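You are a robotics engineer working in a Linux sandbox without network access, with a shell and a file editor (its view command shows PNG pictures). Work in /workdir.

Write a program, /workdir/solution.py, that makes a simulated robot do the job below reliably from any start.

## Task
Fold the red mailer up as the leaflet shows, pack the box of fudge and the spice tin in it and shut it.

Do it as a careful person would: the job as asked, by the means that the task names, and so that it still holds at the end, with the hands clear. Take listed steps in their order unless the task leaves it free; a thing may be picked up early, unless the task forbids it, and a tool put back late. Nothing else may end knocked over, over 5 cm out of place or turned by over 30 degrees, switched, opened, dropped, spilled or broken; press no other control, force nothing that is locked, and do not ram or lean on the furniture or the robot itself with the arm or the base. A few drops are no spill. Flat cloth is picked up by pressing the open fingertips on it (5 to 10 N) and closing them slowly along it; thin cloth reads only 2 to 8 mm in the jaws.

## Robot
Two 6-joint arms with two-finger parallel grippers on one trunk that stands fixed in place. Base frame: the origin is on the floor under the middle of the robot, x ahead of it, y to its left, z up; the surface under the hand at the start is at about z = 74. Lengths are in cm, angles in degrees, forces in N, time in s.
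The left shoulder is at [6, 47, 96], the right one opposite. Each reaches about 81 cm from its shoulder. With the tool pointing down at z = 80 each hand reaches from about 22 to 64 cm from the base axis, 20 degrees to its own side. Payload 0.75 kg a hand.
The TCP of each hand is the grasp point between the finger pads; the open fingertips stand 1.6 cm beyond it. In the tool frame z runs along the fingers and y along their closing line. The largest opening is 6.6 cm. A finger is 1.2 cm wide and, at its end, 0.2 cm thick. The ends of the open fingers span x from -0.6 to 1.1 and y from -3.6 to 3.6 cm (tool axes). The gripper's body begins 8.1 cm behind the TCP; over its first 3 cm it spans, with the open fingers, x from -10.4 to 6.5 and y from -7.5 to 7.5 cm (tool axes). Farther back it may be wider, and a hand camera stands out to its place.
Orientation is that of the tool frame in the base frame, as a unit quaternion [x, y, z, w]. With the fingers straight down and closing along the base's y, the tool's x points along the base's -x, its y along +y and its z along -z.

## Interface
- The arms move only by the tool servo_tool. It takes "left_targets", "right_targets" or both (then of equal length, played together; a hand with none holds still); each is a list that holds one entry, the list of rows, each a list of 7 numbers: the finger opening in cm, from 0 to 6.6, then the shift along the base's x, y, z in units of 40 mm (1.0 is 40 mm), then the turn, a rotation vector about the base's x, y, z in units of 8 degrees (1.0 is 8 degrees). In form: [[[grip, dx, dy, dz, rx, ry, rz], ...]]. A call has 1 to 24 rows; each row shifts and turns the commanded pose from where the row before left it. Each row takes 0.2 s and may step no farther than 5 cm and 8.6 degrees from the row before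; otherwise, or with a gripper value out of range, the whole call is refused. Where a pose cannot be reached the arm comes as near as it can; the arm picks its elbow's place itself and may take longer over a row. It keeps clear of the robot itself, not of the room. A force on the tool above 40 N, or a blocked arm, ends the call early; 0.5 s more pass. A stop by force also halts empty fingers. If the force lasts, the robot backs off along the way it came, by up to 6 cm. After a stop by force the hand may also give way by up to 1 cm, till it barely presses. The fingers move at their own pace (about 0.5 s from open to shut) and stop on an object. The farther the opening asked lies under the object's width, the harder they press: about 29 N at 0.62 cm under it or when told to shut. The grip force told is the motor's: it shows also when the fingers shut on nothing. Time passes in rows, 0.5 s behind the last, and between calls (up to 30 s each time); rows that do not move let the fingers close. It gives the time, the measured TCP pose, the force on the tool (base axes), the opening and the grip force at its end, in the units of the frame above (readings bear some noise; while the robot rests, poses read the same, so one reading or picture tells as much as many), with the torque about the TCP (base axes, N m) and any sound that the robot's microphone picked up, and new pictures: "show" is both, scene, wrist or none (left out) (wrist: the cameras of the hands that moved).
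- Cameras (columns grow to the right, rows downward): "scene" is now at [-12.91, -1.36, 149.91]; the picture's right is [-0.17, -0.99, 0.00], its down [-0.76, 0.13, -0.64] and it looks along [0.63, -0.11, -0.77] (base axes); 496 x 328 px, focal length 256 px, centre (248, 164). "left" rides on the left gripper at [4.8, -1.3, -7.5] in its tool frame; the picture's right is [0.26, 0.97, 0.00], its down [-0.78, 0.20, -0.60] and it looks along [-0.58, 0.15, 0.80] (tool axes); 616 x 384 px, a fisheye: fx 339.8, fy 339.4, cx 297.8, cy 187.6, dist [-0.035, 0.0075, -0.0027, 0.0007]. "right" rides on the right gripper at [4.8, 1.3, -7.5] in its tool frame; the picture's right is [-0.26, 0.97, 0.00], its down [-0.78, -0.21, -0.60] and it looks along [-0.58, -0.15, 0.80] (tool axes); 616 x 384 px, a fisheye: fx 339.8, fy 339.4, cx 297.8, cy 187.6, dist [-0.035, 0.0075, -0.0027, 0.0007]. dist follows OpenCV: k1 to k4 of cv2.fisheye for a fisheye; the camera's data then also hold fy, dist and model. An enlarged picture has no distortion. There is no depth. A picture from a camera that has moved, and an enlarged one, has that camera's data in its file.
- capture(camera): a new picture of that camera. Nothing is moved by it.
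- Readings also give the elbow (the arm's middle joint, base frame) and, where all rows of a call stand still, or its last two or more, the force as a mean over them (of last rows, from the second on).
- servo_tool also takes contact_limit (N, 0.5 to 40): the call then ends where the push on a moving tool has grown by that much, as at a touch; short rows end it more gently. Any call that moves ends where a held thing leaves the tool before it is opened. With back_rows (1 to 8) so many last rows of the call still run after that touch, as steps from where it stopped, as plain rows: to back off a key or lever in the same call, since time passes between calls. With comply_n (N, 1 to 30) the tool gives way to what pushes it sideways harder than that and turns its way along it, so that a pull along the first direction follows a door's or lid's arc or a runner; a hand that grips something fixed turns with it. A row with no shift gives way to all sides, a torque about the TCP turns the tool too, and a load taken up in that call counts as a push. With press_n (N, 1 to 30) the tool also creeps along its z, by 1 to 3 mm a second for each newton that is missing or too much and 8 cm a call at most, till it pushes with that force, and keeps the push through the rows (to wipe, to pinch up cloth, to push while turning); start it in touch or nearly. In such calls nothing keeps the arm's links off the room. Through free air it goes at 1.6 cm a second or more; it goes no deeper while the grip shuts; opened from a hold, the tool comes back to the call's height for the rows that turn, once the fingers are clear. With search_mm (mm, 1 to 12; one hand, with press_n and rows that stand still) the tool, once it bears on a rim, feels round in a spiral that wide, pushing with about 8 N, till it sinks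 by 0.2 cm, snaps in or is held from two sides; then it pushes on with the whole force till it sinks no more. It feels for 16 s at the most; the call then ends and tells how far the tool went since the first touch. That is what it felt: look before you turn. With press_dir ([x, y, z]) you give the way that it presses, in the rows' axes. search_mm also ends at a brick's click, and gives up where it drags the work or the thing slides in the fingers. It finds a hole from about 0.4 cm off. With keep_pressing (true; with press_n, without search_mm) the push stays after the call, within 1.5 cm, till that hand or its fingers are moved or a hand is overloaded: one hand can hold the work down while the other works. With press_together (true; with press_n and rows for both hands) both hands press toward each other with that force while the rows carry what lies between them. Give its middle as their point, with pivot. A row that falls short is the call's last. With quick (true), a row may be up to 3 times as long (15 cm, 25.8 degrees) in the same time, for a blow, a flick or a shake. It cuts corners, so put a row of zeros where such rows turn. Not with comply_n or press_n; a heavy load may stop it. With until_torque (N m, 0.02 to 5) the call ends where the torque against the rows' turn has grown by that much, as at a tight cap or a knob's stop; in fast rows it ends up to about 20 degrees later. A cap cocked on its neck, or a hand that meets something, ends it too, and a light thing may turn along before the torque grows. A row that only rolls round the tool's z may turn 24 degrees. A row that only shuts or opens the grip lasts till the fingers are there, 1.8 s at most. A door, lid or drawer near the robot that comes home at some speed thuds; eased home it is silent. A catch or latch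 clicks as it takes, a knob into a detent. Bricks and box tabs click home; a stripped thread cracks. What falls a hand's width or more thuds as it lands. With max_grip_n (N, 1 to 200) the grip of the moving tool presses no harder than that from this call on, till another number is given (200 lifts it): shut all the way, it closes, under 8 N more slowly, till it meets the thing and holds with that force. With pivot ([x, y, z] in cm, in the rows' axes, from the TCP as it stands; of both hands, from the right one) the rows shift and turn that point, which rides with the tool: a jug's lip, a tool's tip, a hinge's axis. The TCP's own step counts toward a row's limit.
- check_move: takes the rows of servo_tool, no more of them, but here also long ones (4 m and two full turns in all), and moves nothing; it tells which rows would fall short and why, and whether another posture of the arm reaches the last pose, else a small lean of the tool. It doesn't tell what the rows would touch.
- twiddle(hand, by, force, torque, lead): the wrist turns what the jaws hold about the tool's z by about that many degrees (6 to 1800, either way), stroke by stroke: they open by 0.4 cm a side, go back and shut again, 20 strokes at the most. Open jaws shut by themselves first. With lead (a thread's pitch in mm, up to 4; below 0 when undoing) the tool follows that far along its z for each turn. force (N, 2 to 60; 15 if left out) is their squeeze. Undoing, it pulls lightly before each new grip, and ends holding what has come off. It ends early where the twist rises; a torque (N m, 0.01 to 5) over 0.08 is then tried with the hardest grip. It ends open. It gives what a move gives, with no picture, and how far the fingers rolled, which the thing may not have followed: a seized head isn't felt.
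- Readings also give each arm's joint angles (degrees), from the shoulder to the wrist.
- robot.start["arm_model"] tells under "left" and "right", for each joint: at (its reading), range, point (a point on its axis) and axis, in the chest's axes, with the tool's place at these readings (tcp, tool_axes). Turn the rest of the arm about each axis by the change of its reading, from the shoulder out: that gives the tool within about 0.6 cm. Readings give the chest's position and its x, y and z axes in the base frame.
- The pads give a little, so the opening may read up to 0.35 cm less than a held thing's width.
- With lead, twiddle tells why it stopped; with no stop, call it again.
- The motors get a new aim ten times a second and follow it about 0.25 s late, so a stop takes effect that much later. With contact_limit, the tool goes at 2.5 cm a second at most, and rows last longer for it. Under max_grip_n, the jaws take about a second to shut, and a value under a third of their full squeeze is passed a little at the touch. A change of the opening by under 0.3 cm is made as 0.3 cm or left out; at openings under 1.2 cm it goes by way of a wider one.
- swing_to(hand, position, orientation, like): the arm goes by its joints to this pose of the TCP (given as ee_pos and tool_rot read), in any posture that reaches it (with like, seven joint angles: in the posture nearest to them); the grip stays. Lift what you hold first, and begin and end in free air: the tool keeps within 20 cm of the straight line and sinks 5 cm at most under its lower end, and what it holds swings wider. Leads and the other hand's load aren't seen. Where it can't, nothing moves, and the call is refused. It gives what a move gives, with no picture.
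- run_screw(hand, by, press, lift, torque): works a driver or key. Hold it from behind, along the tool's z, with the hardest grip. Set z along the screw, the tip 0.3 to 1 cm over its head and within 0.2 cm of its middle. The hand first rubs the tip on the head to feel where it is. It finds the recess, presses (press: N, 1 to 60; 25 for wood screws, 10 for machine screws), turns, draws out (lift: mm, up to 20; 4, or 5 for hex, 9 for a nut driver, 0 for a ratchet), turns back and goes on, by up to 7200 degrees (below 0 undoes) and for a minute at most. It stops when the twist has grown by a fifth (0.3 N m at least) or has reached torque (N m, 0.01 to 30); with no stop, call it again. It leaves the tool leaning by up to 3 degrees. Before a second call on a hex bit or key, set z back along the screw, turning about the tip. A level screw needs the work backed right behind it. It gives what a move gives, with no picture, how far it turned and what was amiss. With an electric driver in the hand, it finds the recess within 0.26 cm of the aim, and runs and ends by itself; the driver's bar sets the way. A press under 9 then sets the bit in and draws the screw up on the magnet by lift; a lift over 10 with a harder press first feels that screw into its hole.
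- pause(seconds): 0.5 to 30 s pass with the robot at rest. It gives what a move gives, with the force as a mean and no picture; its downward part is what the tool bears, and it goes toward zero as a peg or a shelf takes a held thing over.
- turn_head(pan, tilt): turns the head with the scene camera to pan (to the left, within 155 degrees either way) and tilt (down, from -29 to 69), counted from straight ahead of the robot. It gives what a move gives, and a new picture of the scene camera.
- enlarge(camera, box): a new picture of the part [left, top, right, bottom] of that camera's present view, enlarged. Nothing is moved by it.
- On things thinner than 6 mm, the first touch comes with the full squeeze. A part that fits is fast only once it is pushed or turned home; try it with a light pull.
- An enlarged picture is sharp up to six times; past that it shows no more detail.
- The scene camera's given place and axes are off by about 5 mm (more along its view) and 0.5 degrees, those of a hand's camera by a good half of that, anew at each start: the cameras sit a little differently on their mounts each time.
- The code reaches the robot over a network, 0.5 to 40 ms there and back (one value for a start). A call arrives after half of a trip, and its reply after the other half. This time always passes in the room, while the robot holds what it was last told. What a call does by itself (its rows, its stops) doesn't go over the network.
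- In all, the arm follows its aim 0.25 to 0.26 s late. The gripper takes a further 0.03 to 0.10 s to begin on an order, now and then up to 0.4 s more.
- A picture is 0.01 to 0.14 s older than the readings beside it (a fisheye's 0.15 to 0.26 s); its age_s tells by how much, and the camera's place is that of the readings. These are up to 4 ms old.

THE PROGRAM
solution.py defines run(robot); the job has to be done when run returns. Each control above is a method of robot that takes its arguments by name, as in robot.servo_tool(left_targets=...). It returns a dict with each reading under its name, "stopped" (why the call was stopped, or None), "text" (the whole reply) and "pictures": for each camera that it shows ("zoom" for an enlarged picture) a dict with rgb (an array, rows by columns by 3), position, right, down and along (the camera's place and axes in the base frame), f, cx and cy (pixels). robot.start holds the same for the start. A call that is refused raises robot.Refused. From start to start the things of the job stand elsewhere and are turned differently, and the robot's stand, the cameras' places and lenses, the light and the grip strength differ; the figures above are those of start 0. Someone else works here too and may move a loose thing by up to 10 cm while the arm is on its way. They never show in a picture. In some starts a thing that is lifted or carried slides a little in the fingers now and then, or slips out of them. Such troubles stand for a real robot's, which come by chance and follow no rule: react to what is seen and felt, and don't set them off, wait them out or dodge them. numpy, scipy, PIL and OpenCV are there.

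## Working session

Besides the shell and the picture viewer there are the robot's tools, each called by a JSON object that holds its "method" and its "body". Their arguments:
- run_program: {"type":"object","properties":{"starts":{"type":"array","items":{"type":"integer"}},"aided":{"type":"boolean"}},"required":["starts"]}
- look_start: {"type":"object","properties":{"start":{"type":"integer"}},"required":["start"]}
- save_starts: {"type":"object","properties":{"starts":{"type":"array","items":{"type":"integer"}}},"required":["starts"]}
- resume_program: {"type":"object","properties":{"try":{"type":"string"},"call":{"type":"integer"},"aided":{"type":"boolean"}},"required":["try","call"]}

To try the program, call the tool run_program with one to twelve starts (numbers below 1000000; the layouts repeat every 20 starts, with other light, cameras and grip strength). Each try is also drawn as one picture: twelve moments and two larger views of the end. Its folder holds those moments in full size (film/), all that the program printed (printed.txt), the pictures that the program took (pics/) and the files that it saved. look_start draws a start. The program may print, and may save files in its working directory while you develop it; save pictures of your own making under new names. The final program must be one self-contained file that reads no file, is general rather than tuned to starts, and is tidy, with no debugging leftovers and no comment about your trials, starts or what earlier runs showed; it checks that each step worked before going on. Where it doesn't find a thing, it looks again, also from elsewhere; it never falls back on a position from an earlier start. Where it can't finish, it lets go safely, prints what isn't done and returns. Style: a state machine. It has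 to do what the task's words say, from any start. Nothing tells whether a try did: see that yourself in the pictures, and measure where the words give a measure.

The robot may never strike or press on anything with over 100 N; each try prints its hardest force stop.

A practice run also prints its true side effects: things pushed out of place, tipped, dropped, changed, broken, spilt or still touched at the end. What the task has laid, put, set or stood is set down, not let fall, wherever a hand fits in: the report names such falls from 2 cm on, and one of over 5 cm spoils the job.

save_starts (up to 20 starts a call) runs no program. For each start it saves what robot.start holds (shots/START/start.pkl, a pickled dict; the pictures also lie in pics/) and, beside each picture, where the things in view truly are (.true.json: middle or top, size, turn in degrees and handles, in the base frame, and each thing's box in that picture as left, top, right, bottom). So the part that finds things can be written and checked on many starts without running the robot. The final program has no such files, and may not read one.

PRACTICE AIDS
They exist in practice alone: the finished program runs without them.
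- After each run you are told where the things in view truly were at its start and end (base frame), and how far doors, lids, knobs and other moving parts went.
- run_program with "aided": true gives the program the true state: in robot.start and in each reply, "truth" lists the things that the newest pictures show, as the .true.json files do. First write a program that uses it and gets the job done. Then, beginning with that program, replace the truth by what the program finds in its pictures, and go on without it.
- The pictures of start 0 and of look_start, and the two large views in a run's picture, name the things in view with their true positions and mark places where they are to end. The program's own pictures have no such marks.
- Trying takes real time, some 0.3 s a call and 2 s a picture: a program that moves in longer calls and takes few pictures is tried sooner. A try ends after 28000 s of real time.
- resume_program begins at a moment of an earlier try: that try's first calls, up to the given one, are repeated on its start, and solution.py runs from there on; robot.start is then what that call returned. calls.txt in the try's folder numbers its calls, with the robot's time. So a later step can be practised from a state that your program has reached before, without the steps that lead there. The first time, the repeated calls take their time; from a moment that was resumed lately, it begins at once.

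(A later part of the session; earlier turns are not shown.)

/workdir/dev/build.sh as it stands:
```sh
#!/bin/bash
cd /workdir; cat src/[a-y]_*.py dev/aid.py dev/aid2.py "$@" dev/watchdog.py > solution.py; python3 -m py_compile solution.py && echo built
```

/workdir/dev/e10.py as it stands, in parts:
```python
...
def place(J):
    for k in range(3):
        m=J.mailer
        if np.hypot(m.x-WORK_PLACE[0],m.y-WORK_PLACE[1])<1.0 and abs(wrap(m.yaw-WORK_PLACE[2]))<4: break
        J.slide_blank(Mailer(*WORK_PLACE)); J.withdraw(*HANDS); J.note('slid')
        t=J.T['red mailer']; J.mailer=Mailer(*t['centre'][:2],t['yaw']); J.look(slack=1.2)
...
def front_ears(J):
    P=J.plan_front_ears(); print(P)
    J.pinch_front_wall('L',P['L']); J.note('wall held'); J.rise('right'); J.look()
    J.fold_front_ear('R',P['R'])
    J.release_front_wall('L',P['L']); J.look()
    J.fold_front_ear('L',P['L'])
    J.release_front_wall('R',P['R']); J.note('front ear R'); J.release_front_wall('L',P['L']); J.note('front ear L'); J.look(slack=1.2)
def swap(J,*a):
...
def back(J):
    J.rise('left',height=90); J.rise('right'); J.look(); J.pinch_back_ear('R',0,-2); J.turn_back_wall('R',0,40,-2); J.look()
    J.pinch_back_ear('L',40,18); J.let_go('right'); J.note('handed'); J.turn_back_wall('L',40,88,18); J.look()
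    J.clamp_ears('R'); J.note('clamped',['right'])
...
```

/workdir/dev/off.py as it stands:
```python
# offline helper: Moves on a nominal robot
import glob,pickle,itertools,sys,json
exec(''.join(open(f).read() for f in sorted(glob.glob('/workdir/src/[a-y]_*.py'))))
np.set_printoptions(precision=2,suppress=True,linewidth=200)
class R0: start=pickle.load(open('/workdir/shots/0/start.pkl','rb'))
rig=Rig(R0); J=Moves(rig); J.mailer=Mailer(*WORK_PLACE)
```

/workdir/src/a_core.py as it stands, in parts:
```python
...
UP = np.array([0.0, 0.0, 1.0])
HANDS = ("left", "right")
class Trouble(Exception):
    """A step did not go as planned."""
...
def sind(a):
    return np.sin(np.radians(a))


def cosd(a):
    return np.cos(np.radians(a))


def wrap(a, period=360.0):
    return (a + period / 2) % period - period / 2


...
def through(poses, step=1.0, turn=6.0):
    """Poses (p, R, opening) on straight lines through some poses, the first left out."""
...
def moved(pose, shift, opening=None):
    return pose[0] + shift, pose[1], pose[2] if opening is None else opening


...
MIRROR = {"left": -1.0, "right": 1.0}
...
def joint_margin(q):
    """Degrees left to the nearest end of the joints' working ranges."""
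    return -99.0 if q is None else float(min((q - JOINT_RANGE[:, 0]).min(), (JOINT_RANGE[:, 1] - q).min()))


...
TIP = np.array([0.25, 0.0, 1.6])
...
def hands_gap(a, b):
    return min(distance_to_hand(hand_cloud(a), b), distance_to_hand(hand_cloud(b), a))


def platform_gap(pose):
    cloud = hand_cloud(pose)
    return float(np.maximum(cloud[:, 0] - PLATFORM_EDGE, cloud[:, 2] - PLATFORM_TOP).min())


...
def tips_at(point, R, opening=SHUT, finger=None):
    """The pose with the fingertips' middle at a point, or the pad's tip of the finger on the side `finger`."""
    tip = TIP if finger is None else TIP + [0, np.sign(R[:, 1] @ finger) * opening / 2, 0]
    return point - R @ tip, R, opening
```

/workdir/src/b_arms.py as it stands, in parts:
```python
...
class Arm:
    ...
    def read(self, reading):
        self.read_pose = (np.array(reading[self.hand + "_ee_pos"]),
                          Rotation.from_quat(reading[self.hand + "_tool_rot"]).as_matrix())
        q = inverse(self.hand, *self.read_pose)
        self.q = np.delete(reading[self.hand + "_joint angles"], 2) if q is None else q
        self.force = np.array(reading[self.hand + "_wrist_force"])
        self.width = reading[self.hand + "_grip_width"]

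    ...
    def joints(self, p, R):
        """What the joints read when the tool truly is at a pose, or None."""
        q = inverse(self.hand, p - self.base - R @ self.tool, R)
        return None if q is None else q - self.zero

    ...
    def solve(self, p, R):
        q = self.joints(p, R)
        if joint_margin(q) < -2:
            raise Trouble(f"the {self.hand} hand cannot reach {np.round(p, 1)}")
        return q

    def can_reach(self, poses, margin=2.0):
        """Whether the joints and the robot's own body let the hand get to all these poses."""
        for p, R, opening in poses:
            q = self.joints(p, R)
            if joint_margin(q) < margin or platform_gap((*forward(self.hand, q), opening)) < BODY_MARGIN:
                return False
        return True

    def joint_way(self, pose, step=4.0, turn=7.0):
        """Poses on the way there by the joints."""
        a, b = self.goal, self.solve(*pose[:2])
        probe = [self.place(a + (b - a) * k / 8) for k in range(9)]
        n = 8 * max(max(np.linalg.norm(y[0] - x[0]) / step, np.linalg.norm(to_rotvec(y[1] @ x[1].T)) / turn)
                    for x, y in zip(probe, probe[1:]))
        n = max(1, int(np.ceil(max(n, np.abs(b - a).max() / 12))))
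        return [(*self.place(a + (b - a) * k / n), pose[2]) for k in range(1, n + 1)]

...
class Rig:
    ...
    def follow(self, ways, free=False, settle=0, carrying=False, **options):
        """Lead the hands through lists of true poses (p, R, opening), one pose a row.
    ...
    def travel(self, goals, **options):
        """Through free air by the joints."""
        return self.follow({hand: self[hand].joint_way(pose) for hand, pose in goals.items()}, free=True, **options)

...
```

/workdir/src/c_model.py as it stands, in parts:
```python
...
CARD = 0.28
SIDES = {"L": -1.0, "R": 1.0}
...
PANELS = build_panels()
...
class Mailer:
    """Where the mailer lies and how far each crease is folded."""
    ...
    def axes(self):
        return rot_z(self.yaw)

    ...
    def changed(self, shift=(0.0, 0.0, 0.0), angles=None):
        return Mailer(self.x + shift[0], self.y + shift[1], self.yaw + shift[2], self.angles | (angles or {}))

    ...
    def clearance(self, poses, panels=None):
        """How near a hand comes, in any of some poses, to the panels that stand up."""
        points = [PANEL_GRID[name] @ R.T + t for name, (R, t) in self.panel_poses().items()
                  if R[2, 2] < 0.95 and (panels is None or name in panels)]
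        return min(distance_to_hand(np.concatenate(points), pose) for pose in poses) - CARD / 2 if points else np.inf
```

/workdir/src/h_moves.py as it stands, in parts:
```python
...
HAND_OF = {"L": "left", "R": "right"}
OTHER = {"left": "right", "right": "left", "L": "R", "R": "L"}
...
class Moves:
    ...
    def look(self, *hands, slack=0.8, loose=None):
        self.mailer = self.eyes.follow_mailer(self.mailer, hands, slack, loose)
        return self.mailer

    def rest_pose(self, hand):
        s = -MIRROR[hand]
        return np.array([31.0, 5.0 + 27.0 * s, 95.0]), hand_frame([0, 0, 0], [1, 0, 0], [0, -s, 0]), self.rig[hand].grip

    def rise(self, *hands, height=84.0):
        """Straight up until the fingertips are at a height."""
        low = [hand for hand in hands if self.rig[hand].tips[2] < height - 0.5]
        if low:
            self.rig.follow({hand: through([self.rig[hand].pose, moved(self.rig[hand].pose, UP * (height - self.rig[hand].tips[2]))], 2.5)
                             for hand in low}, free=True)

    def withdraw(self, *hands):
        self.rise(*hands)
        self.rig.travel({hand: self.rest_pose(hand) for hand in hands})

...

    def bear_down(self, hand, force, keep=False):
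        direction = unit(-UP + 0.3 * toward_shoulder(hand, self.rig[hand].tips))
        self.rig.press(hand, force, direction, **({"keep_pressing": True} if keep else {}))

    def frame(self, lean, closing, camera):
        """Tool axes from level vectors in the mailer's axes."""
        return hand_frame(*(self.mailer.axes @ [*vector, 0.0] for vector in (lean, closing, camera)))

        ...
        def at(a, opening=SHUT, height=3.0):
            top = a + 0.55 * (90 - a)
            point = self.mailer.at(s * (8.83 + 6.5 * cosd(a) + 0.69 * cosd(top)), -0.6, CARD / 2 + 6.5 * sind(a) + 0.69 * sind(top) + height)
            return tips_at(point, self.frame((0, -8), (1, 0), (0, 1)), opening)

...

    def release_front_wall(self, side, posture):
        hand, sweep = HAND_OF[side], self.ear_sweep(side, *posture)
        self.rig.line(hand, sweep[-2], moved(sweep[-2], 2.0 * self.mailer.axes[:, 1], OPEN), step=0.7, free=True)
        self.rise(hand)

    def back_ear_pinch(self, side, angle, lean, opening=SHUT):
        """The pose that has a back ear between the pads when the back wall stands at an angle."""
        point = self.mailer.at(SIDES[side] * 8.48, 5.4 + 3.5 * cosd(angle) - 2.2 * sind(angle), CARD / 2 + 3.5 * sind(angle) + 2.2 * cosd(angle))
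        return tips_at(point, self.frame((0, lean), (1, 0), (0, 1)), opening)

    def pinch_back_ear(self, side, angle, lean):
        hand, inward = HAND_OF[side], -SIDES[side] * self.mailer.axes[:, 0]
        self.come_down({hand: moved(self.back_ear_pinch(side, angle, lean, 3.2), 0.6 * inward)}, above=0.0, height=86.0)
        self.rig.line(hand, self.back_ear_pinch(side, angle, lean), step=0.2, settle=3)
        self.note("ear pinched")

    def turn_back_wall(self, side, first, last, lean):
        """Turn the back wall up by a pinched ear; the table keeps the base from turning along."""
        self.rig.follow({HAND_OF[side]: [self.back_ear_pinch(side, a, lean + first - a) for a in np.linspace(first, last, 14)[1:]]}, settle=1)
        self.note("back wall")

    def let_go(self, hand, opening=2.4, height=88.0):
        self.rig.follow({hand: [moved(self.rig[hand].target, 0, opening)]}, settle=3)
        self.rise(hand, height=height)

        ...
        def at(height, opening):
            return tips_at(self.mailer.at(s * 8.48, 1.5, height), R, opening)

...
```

```bash
cd /workdir; cat > /tmp/s1.py <<'E'
exec(open('/workdir/dev/off.py').read())
for cx in (38.3,36.8,33):
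  for side,first,last,lean,cam in (('R',0,35,0,1),('R',0,35,0,-1),('R',0,42,6,1),('L',35,88,20,1),('L',40,88,18,1),('L',35,88,16,1)):
    for s_,w in ((3.5,2.2),(4.0,2.6)):
        out=[];mm=99;pl=99
        for a in np.linspace(first,last,6):
            J.mailer=Mailer(cx,5.5,-90,{'front':83,'front ear L':100,'front ear R':100,'back ear L':90,'back ear R':90,'back':a})
            pt=J.mailer.at(SIDES[side]*8.48,5.4+s_*cosd(a)-w*sind(a),CARD/2+s_*sind(a)+w*cosd(a))
            pose=tips_at(pt,J.frame((0,lean+first-a),(1,0),(0,cam)),0.28)
            out.append(J.mailer.clearance([pose],[n for n in PANELS if n!='back ear '+side]))
            mm=min(mm,joint_margin(rig[HAND_OF[side]].joints(*pose[:2]))); pl=min(pl,platform_gap(pose))
        print(cx,side,first,last,lean,cam,s_,w,'clear',np.array(out),'margin %.0f plat %.1f'%(mm,pl))
E
python3 /tmp/s1.py
```

```text
38.3 R 0 35 0 1 3.5 2.2 clear [5.86 4.79 3.32 2.06 1.12 0.33] margin -4 plat 9.6
38.3 R 0 35 0 1 4.0 2.6 clear [6.31 5.19 3.86 2.46 1.52 0.73] margin -7 plat 9.8
38.3 R 0 35 0 -1 3.5 2.2 clear [6.56 5.55 4.58 2.06 2.06 0.93] margin -8 plat 13.2
38.3 R 0 35 0 -1 4.0 2.6 clear [7.17 6.16 5.18 2.46 2.46 1.55] margin -99 plat 13.3
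38.3 R 0 42 6 1 3.5 2.2 clear [7.23 5.83 4.27 1.98 1.53 0.58] margin -99 plat 9.0
38.3 R 0 42 6 1 4.0 2.6 clear [7.73 6.29 4.83 2.39 1.98 1.03] margin -99 plat 9.1
38.3 L 35 88 20 1 3.5 2.2 clear [1.45 1.45 1.45 1.45 1.45 0.76] margin 9 plat 6.1
38.3 L 35 88 20 1 4.0 2.6 clear [1.81 1.81 1.81 1.81 1.81 0.72] margin 9 plat 5.7
38.3 L 40 88 18 1 3.5 2.2 clear [1.32 1.32 1.32 1.32 1.32 0.96] margin 12 plat 6.5
38.3 L 40 88 18 1 4.0 2.6 clear [1.72 1.72 1.72 1.72 1.72 0.89] margin 12 plat 6.1
38.3 L 35 88 16 1 3.5 2.2 clear [1.48 1.48 1.48 1.48 1.48 0.48] margin 13 plat 5.8
38.3 L 35 88 16 1 4.0 2.6 clear [1.85 1.85 1.85 1.85 1.85 0.49] margin 13 plat 5.4
36.8 R 0 35 0 1 3.5 2.2 clear [5.86 4.79 3.32 2.06 1.12 0.33] margin 2 plat 8.1
36.8 R 0 35 0 1 4.0 2.6 clear [6.31 5.19 3.86 2.46 1.52 0.73] margin 0 plat 8.3
36.8 R 0 35 0 -1 3.5 2.2 clear [6.56 5.55 4.58 2.06 2.06 0.93] margin 0 plat 11.7
36.8 R 0 35 0 -1 4.0 2.6 clear [7.17 6.16 5.18 2.46 2.46 1.55] margin -1 plat 12.1
36.8 R 0 42 6 1 3.5 2.2 clear [7.23 5.83 4.27 1.98 1.53 0.58] margin -99 plat 7.5
36.8 R 0 42 6 1 4.0 2.6 clear [7.73 6.29 4.83 2.39 1.98 1.03] margin -99 plat 7.6
36.8 L 35 88 20 1 3.5 2.2 clear [1.45 1.45 1.45 1.45 1.45 0.76] margin 12 plat 4.6
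36.8 L 35 88 20 1 4.0 2.6 clear [1.81 1.81 1.81 1.81 1.81 0.72] margin 13 plat 4.2
36.8 L 40 88 18 1 3.5 2.2 clear [1.32 1.32 1.32 1.32 1.32 0.96] margin 15 plat 5.0
36.8 L 40 88 18 1 4.0 2.6 clear [1.72 1.72 1.72 1.72 1.72 0.89] margin 15 plat 4.6
36.8 L 35 88 16 1 3.5 2.2 clear [1.48 1.48 1.48 1.48 1.48 0.48] margin 15 plat 4.3
36.8 L 35 88 16 1 4.0 2.6 clear [1.85 1.85 1.85 1.85 1.85 0.49] margin 16 plat 3.9
33 R 0 35 0 1 3.5 2.2 clear [5.86 4.79 3.32 2.06 1.12 0.33] margin 10 plat 4.3
33 R 0 35 0 1 4.0 2.6 clear [6.31 5.19 3.86 2.46 1.52 0.73] margin 9 plat 4.5
33 R 0 35 0 -1 3.5 2.2 clear [6.56 5.55 4.58 2.06 2.06 0.93] margin 9 plat 9.7
33 R 0 35 0 -1 4.0 2.6 clear [7.17 6.16 5.18 2.46 2.46 1.55] margin 8 plat 10.3
33 R 0 42 6 1 3.5 2.2 clear [7.23 5.83 4.27 1.98 1.53 0.58] margin 5 plat 3.7
33 R 0 42 6 1 4.0 2.6 clear [7.73 6.29 4.83 2.39 1.98 1.03] margin 5 plat 3.8
33 L 35 88 20 1 3.5 2.2 clear [1.45 1.45 1.45 1.45 1.45 0.76] margin 19 plat 0.8
33 L 35 88 20 1 4.0 2.6 clear [1.81 1.81 1.81 1.81 1.81 0.72] margin 19 plat 0.9
33 L 40 88 18 1 3.5 2.2 clear [1.32 1.32 1.32 1.32 1.32 0.96] margin 21 plat 1.4
33 L 40 88 18 1 4.0 2.6 clear [1.72 1.72 1.72 1.72 1.72 0.89] margin 21 plat 1.6
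33 L 35 88 16 1 3.5 2.2 clear [1.48 1.48 1.48 1.48 1.48 0.48] margin 21 plat 0.5
33 L 35 88 16 1 4.0 2.6 clear [1.85 1.85 1.85 1.85 1.85 0.49] margin 22 plat 0.1
```

```bash
cd /workdir; python3 - <<'E'
s=open('src/h_moves.py').read()
s=s.replace("5.4 + 3.5 * cosd(angle) - 2.2 * sind(angle), CARD / 2 + 3.5 * sind(angle) + 2.2 * cosd(angle))","5.4 + 4.0 * cosd(angle) - 2.4 * sind(angle), CARD / 2 + 4.0 * sind(angle) + 2.4 * cosd(angle))")
s=s.replace("        return tips_at(point, self.frame((0, lean), (1, 0), (0, 1)), opening)\n\n    def pinch_back_ear","        return tips_at(point, self.frame((0, lean), (1, 0), (0, -SIDES[side])), opening)\n\n    def pinch_back_ear")
s=s.replace('''    def release_front_wall(''','''    def carry(self, hands, goal):
        """Slide the mailer to a place with the hands that hold it."""
        m, turn = self.mailer, wrap(goal.yaw - self.mailer.yaw)
        count = int(np.ceil(max(np.hypot(goal.x - m.x, goal.y - m.y) / 0.6, abs(turn) / 2.0, 1)))
        places = [m.changed(f * np.array([goal.x - m.x, goal.y - m.y, turn])) for f in np.arange(1, count + 1) / count]
        self.rig.follow({hand: [(place.at(0, 0) + place.axes @ m.axes.T @ (p - m.at(0, 0)), place.axes @ m.axes.T @ R, opening) for place in places]
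                         for hand in hands for p, R, opening in [self.rig[hand].target]}, settle=2)
        self.mailer = places[-1]

    def release_front_wall(''')
open('src/h_moves.py','w').write(s)
s=open('dev/e10.py').read()
s=s.replace("J.pinch_back_ear('R',0,-2); J.turn_back_wall('R',0,40,-2); J.look()","J.pinch_back_ear('R',0,2); J.turn_back_wall('R',0,37,2); J.look()")
s=s.replace("J.pinch_back_ear('L',40,18); J.let_go('right'); J.note('handed'); J.turn_back_wall('L',40,88,18)","J.pinch_back_ear('L',37,20); J.let_go('right'); J.note('handed')\n    J.rig.travel({'right':tips_at(J.mailer.at(12,-1,13),J.frame((5,-18),(1,0),(0,1)),2.6)}); J.turn_back_wall('L',37,88,20)")
s=s.replace("    J.release_front_wall('R',P['R']); J.note","    J.look(); J.carry(HANDS,Mailer(34.5,5.0,-90)); J.note('carried'); J.release_front_wall('R',P['R']); J.note")
open('dev/e10.py','w').write(s)
E
dev/build.sh dev/e10.py; python3 dev/fake.py 0 x | grep -A30 "carried" | cut -c1-250
```

```text
built
carried t 89.7 calls 32 gap 3.5 plat 3.8 (55 25 115 11 25 135) (62 36 93 5 36 148) {'l:front': -0.9, 'r:front': -0.9, 'l:front ear L': -0.6, 'r:front ear R': -0.6}
front ear R t 92.5 calls 34 gap 3.5 plat 3.7 (55 25 115 11 25 135) (60 30 88 4 46 147) {'r:front': -0.4, 'r:front ear R': -0.4}
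front ear L t 95.3 calls 36 gap 3.5 plat 3.7 (53 17 110 8 38 136) (60 30 88 4 46 147) {'l:front': -1.0, 'l:front ear L': -0.6}
lifted t 117.1 calls 44 gap 3.5 plat 4.7 (51 35 103 2 25 -132) (45 44 76 12 51 39) {'l:front ear L': 0.3}
let go t 118.6 calls 45 gap 6.3 plat 4.7 (51 35 103 2 25 -132) (43 41 82 13 49 35) 
lifted t 121.2 calls 47 gap 5.6 plat 4.7 (51 35 103 2 25 -132) (46 45 74 12 52 39) 
led t 126.3 calls 48 gap 1.9 plat 4.7 (51 35 103 2 25 -132) (51 58 53 10 60 47) 
held t 129.3 calls 49 gap 9 plat 9 (51 35 103 2 25 -132) (51 58 53 10 60 47) 
back ear R t 132.7 calls 51 gap 1.9 plat 4.7 (51 35 103 2 25 -132) (47 42 65 10 63 44) 
lifted t 163.1 calls 61 gap 3.6 plat 2.4 (36 33 97 15 43 26) (63 47 78 -13 39 -110) {'l:front ear L': 0.3}
let go t 164.6 calls 62 gap 6.8 plat 2.4 (33 31 101 16 42 22) (63 47 78 -13 39 -110) 
lifted t 167.2 calls 64 gap 6.4 plat 2.4 (37 34 95 15 43 26) (63 47 78 -13 39 -110) 
led t 172.3 calls 65 gap 1.1 plat 2.4 (43 43 82 13 46 35) (63 47 78 -13 39 -110) 
held t 175.3 calls 66 gap 9 plat 9 (43 43 82 13 46 35) (63 47 78 -13 39 -110) 
back ear L t 178.7 calls 68 gap 1.1 plat 2.4 (39 29 89 12 54 32) (63 47 78 -13 39 -110) Traceback (most recent call last):
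  File "/workdir/dev/fake.py", line 67, in <module>
    run(fake)
    ~~~^^^^^^
  File "<string>", line 1287, in run
  File "<string>", line 1270, in back
  File "<string>", line 1114, in pinch_back_ear
  File "<string>", line 875, in come_down
  File "<string>", line 377, in follow
  File "<string>", line 368, in check
Trouble: the hands would meet
```

```bash
cd /workdir; python3 - <<'E'
s=open('src/b_arms.py').read()
s=s.replace('''    def joint_way(self, pose, step=4.0, turn=7.0):
        """Poses on the way there by the joints."""
        a, b = self.goal, self.solve(*pose[:2])''','''    def joint_way(self, pose, start=None, step=4.0, turn=7.0):
        """Poses on the way there by the joints."""
        a, b = self.goal if start is None else self.solve(*start[:2]), self.solve(*pose[:2])''')
open('src/b_arms.py','w').write(s)
s=open('src/h_moves.py').read()
i=s.index('    def withdraw'); j=s.index('    def bear_down')
s=s[:i]+'''    def room(self, pose, other):
        """How far a hand keeps from the other hand, the robot's platform and the mailer."""
        return min(hands_gap(pose, other), platform_gap(pose), self.mailer.clearance([pose]))

    def route(self, hand, goal, other=None):
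        """A way through free air, straight by the joints or round by some roomy poses."""
        arm, other = self.rig[hand], other or self.rig[OTHER[hand]].pose
        start = arm.target
        need = min(1.5, self.room(start, other) - 0.3, self.room(goal, other) - 0.3)
        floor = min((p + R @ TIP)[2] for p, R, _ in (start, goal)) - 1.5
        aside = np.array([-1.0, -7.0 * MIRROR[hand], 3.0])
        rest = self.rest_pose(hand)
        for stops in ([], [moved(start, 4 * UP)], [moved(goal, 4 * UP)], [moved(start, aside)], [moved(goal, aside)],
                      [moved(start, aside), moved(goal, aside)], [moved(start, 2 * aside), moved(goal, 2 * aside)],
                      [moved(start, aside), rest, moved(goal, aside)], [moved(start, 8 * UP), rest, moved(goal, 8 * UP)]):
            if arm.can_reach(stops):
                poses = [start, *stops, goal]
                way = [pose for a, b in zip(poses, poses[1:]) for pose in arm.joint_way(b, a)]
                if all(self.room(pose, other) > need and (pose[0] + pose[1] @ TIP)[2] > floor for pose in way):
                    return way
        raise Trouble(f"found no free way for the {hand} hand")

    def travel(self, goals):
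        """Move hands through free air, together where their ways keep apart."""
        if len(goals) == 2:
            try:
                ways = {hand: self.route(hand, goals[hand], goals[OTHER[hand]]) for hand in HANDS}
                if min(hands_gap(*[way[min(k, len(way) - 1)] for way in ways.values()]) for k in range(max(map(len, ways.values())))) > 2:
                    self.rig.follow(ways, free=True)
                    return
            except Trouble:
                pass
        for hand in sorted(goals, key=lambda hand: -hands_gap(goals[hand], self.rig[OTHER[hand]].pose)):
            self.rig.follow({hand: self.route(hand, goals[hand])}, free=True)

    def withdraw(self, *hands):
        self.rise(*hands)
        self.travel({hand: self.rest_pose(hand) for hand in hands})

    def come_down(self, poses, above=0.7, height=83.0):
        """Bring hands from above to a little over some poses."""
        self.travel({hand: moved(pose, UP * max(above + 1, height - (pose[0] + pose[1] @ TIP)[2])) for hand, pose in poses.items()})
        self.rig.follow({hand: through([self.rig[hand].target, moved(pose, UP * (above + 1))], 2.5) for hand, pose in poses.items()}, free=True)
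        self.rig.follow({hand: through([self.rig[hand].target, moved(pose, UP * above)], 0.6) for hand, pose in poses.items()}, free=True)

'''+s[j:]
open('src/h_moves.py','w').write(s)
s=open('dev/e10.py').read()
s=s.replace("J.rig.travel(","J.travel(").replace("J.rise('left',height=90); J.rise('right'); J.look(); J.pinch","J.withdraw('left'); J.rise('right'); J.look(); J.pinch")
open('dev/e10.py','w').write(s)
E
dev/build.sh dev/e10.py; time python3 dev/fake.py 0 x | grep -A14 "back ear L t" | cut -c1-250
```

```text
built
back ear L t 185.0 calls 77 gap 1.1 plat 2.4 (39 29 89 12 54 32) (63 47 78 -13 39 -110) 
ear pinched t 201.1 calls 84 gap 6.6 plat 2.4 (31 -9 121 0 67 121) (48 61 42 2 78 48) {'r:back ear R': -0.2}
back wall t 204.6 calls 85 gap 9 plat 9 (31 -9 121 0 67 121) (62 43 82 -45 46 91) {'r:back ear R': -0.2}
ear pinched t 218.1 calls 90 gap 4.2 plat 9 (38 50 63 12 83 -145) (62 43 82 -45 46 91) {'l:back ear L': -0.2}
handed t 221.1 calls 92 gap 4.4 plat 9 (38 50 63 12 83 -145) (62 34 79 -38 55 80) {'r:back ear R': -0.2}
back wall t 231.0 calls 95 gap 4.2 plat 2.4 (59 29 111 -51 34 -80) (62 22 96 -18 50 -109) {'l:back ear L': -0.2}
straddling t 236.2 calls 99 gap 1.5 plat 2.4 (59 29 111 -51 34 -80) (62 44 83 -22 47 -104) {'r:back ear R': 0.4, 'r:front ear R': 0.4}
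clamped t 240.4 calls 101 gap 2.0 plat 2.4 (59 29 111 -51 34 -80) (62 45 82 -22 46 -103) {'r:back ear R': -0.2, 'r:front ear R': -0.2}
released t 243.4 calls 103 gap 2.0 plat 2.4 (59 16 107 -38 46 -97) (62 45 82 -22 46 -103) {'l:back ear L': -0.2}
lifted t 250.0 calls 107 gap 6.5 plat 2.7 (38 16 122 9 34 -150) (62 45 82 -22 46 -103) 
let go t 251.7 calls 108 gap 9 plat 2.7 (32 13 127 11 33 -157) (62 45 82 -22 46 -103) 
lifted t 255.5 calls 110 gap 9 plat 2.7 (38 18 122 10 32 -150) (62 45 82 -22 46 -103) 
led t 257.6 calls 111 gap 9 plat 2.7 (43 19 116 8 37 -143) (62 45 82 -22 46 -103) 
inner wall pinched t 259.9 calls 112 gap 8.6 plat 2.7 (47 21 118 -10 36 -125) (62 45 82 -22 46 -103) {'l:wing L': 0.6}
drawn t 262.0 calls 113 gap 9 plat 2.7 (48 18 116 -9 41 -126) (62 45 82 -22 46 -103) 
real	0m4.311s
user	0m4.487s
sys	0m0.025s
```

{"method": "run_program", "body": {"starts": [13,20], "aided": true}}

```text
start 13: the program ran to its end; ended at 577 s after 463 calls; force stops 0; side effects: gift mailer right side is still touched; gift mailer right roll is still touched; gift mailer left side is still touched; gift mailer left inner is still touched; gift mailer right inner is still touched; picture: runs/028_start13/film.png
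truly, at the start (base frame, cm): red mailer middle [33.2, 8.8, 74.1], turned -50.0 degrees; box of fudge middle [48.3, -19.3, 74.9], turned 10.0 degrees; red mailer inside top [33.5, 9.1, 74.3], turned -50.0 degrees; spice tin middle [59.1, -10.1, 74.9], turned -24.0 degrees; red mailer left back ear middle [32.8, 22.6, 74.1], turned to 0.0 degrees (shut 90.0, open 0.0); red mailer back wall middle [39.9, 14.4, 74.1], turned to -0.0 degrees (shut 90.0, open 0.0); red mailer left lid wing middle [40.0, 27.5, 74.1], turned to 0.0 degrees (shut 90.0, open 0.0); red mailer lid middle [46.4, 19.8, 74.1], turned to -0.0 degrees (shut 90.0, open 0.0); red mailer left outer wall middle [25.5, 18.2, 74.1], turned to -0.0 degrees (shut 90.0, open 0.0); red mailer right front ear middle [33.5, -5.0, 74.1], turned to -0.0 degrees (shut 90.0, open 0.0); red mailer left wall top middle [23.2, 20.9, 74.1], turned to 0.0 degrees (shut 90.0, open 0.0); red mailer tuck flap middle [52.6, 24.9, 74.1], turned to -0.0 degrees (shut 90.0, open 0.0); red mailer left inner wall middle [20.9, 23.6, 74.1], turned to 0.0 degrees (shut 90.0, open 0.0); red mailer right back ear middle [46.7, 5.9, 74.1], turned to 0.0 degrees (shut 90.0, open 0.0); red mailer right wall top middle [43.2, -3.2, 74.1], turned to 0.0 degrees (shut 90.0, open 0.0); red mailer right inner wall middle [45.4, -6.0, 74.1], turned to 0.0 degrees (shut 90.0, open 0.0)
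truly, at the end (base frame, cm): red mailer middle [34.2, 3.4, 74.1], turned -86.0 degrees; box of fudge middle [48.3, -19.3, 74.9], turned 10.0 degrees; red mailer inside top [34.6, 3.5, 74.3], turned -86.0 degrees; spice tin middle [59.2, -10.5, 74.9], turned -20.0 degrees; red mailer left outer wall middle [33.5, 12.2, 77.4], turned to 90.3 degrees (shut 90.0, open 0.0); red mailer left inner wall middle [33.6, 11.6, 77.8], turned to 118.3 degrees (shut 90.0, open 0.0); red mailer right outer wall middle [34.9, -6.0, 77.4], turned to 79.3 degrees (shut 90.0, open 0.0); red mailer right wall top middle [34.9, -6.6, 80.9], turned to -0.8 degrees (shut 90.0, open 0.0); red mailer left wall top middle [33.6, 11.9, 80.8], turned to 61.4 degrees (shut 90.0, open 0.0); red mailer right back ear middle [38.1, -4.4, 77.5], turned to 97.8 degrees (shut 90.0, open 0.0); red mailer right front ear middle [31.5, -5.0, 77.5], turned to 96.2 degrees (shut 90.0, open 0.0); red mailer left back ear middle [36.8, 12.2, 77.5], turned to 89.9 degrees (shut 90.0, open 0.0); red mailer right inner wall middle [34.8, -4.5, 83.5], turned to 55.6 degrees (shut 90.0, open 0.0); red mailer right lid wing middle [41.3, -6.1, 85.9], turned to 0.1 degrees (shut 90.0, open 0.0); red mailer back wall middle [39.9, 3.9, 77.4], turned to 85.1 degrees (shut 90.0, open 0.0); red mailer front wall middle [28.5, 3.0, 77.4], turned to 84.1 degrees (shut 90.0, open 0.0)
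truly, parts that move: red mailer left back ear turns from 90 (shut) to 0 (open) degrees: 0 at the start, 0 to 172 on the way, 89.9 at the end; red mailer back wall turns from 90 (shut) to 0 (open) degrees: -0 at the start, -0 to 87.3 on the way, 85.1 at the end; red mailer left lid wing turns from 90 (shut) to 0 (open) degrees: 0 at the start, 0 to 0.2 on the way, 0.2 at the end; red mailer lid turns from 90 (shut) to 0 (open) degrees: -0 at the start, -0 to 0.1 on the way, 0 at the end; red mailer left outer wall turns from 90 (shut) to 0 (open) degrees: -0 at the start, -0.1 to 90.4 on the way, 90.3 at the end; red mailer right front ear turns from 90 (shut) to 0 (open) degrees: -0 at the start, -13.9 to 172 on the way, 96.2 at the end; red mailer left wall top turns from 90 (shut) to 0 (open) degrees: 0 at the start, -4.3 to 61.4 on the way, 61.4 at the end; red mailer tuck flap turns from 90 (shut) to 0 (open) degrees: -0 at the start, -0 to -0 on the way, 0 at the end

start 20: the program ran to its end; ended at 408 s after 310 calls; force stops 1, the hardest at 42 N; side effects: gift mailer left back ear is still touched; gift mailer right side is still touched; gift mailer front is still touched; picture: runs/028_start20/film.png
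truly, at the start (base frame, cm): red mailer middle [37.1, 13.8, 74.1], turned -60.0 degrees; box of fudge middle [46.4, -17.6, 74.9], turned 20.0 degrees; red mailer inside top [37.4, 14.0, 74.3], turned -60.0 degrees; spice tin middle [61.3, -19.2, 74.9], turned -130.0 degrees; red mailer front wall middle [29.6, 9.5, 74.1], turned to 0.0 degrees (shut 90.0, open 0.0); red mailer left front ear middle [24.3, 19.0, 74.1], turned to -0.0 degrees (shut 90.0, open 0.0); red mailer left outer wall middle [31.0, 24.3, 74.1], turned to -0.0 degrees (shut 90.0, open 0.0); red mailer left wall top middle [29.3, 27.4, 74.1], turned to 0.0 degrees (shut 90.0, open 0.0); red mailer back wall middle [44.6, 18.1, 74.1], turned to -0.0 degrees (shut 90.0, open 0.0); red mailer left back ear middle [39.0, 27.4, 74.1], turned to 0.0 degrees (shut 90.0, open 0.0); red mailer left inner wall middle [27.5, 30.4, 74.1], turned to 0.0 degrees (shut 90.0, open 0.0); red mailer right front ear middle [35.1, 0.1, 74.1], turned to -0.0 degrees (shut 90.0, open 0.0); red mailer right outer wall middle [43.1, 3.3, 74.1], turned to -0.0 degrees (shut 90.0, open 0.0); red mailer right back ear middle [49.9, 8.6, 74.1], turned to 0.0 degrees (shut 90.0, open 0.0); red mailer right wall top middle [44.9, 0.2, 74.1], turned to 0.0 degrees (shut 90.0, open 0.0); red mailer lid middle [51.9, 22.3, 74.1], turned to -0.0 degrees (shut 90.0, open 0.0)
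truly, at the end (base frame, cm): red mailer middle [27.3, 4.8, 74.7], turned -87.0 degrees; box of fudge middle [46.4, -17.6, 74.9], turned 20.0 degrees; red mailer inside top [27.7, 4.8, 74.8], turned -87.0 degrees; spice tin middle [61.3, -19.2, 74.9], turned -130.0 degrees; red mailer left back ear middle [34.9, 13.6, 78.2], turned to 87.0 degrees (shut 90.0, open 0.0); red mailer right back ear middle [35.7, -3.7, 77.2], turned to 84.5 degrees (shut 90.0, open 0.0); red mailer right outer wall middle [27.8, -7.2, 74.2], turned to 3.2 degrees (shut 90.0, open 0.0); red mailer right front ear middle [24.3, -3.4, 77.5], turned to 103.2 degrees (shut 90.0, open 0.0); red mailer right wall top middle [28.0, -10.8, 74.2], turned to -0.0 degrees (shut 90.0, open 0.0); red mailer back wall middle [35.9, 5.2, 75.4], turned to 10.4 degrees (shut 90.0, open 0.0); red mailer left outer wall middle [26.8, 16.9, 75.4], turned to 0.1 degrees (shut 90.0, open 0.0); red mailer left lid wing middle [43.8, 15.5, 77.5], turned to 0.1 degrees (shut 90.0, open 0.0); red mailer right inner wall middle [28.2, -14.3, 74.2], turned to 0.0 degrees (shut 90.0, open 0.0); red mailer left wall top middle [26.6, 20.5, 75.6], turned to -0.0 degrees (shut 90.0, open 0.0); red mailer left front ear middle [23.6, 12.5, 78.4], turned to 101.6 degrees (shut 90.0, open 0.0); red mailer lid middle [44.2, 5.5, 76.9], turned to -0.4 degrees (shut 90.0, open 0.0)
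truly, parts that move: red mailer front wall turns from 90 (shut) to 0 (open) degrees: 0 at the start, 0 to 142.5 on the way, 84.6 at the end; red mailer left front ear turns from 90 (shut) to 0 (open) degrees: -0 at the start, -16.9 to 172 on the way, 101.6 at the end; red mailer left outer wall turns from 90 (shut) to 0 (open) degrees: -0 at the start, -0 to 0.2 on the way, 0.1 at the end; red mailer left wall top turns from 90 (shut) to 0 (open) degrees: 0 at the start, -0.2 to 0 on the way, -0 at the end; red mailer back wall turns from 90 (shut) to 0 (open) degrees: -0 at the start, -0 to 12.1 on the way, 10.4 at the end; red mailer left back ear turns from 90 (shut) to 0 (open) degrees: 0 at the start, 0 to 172 on the way, 87 at the end; red mailer left inner wall turns from 90 (shut) to 0 (open) degrees: 0 at the start, 0 to 0.2 on the way, 0 at the end; red mailer right front ear turns from 90 (shut) to 0 (open) degrees: -0 at the start, -16.9 to 172 on the way, 103.2 at the end
```

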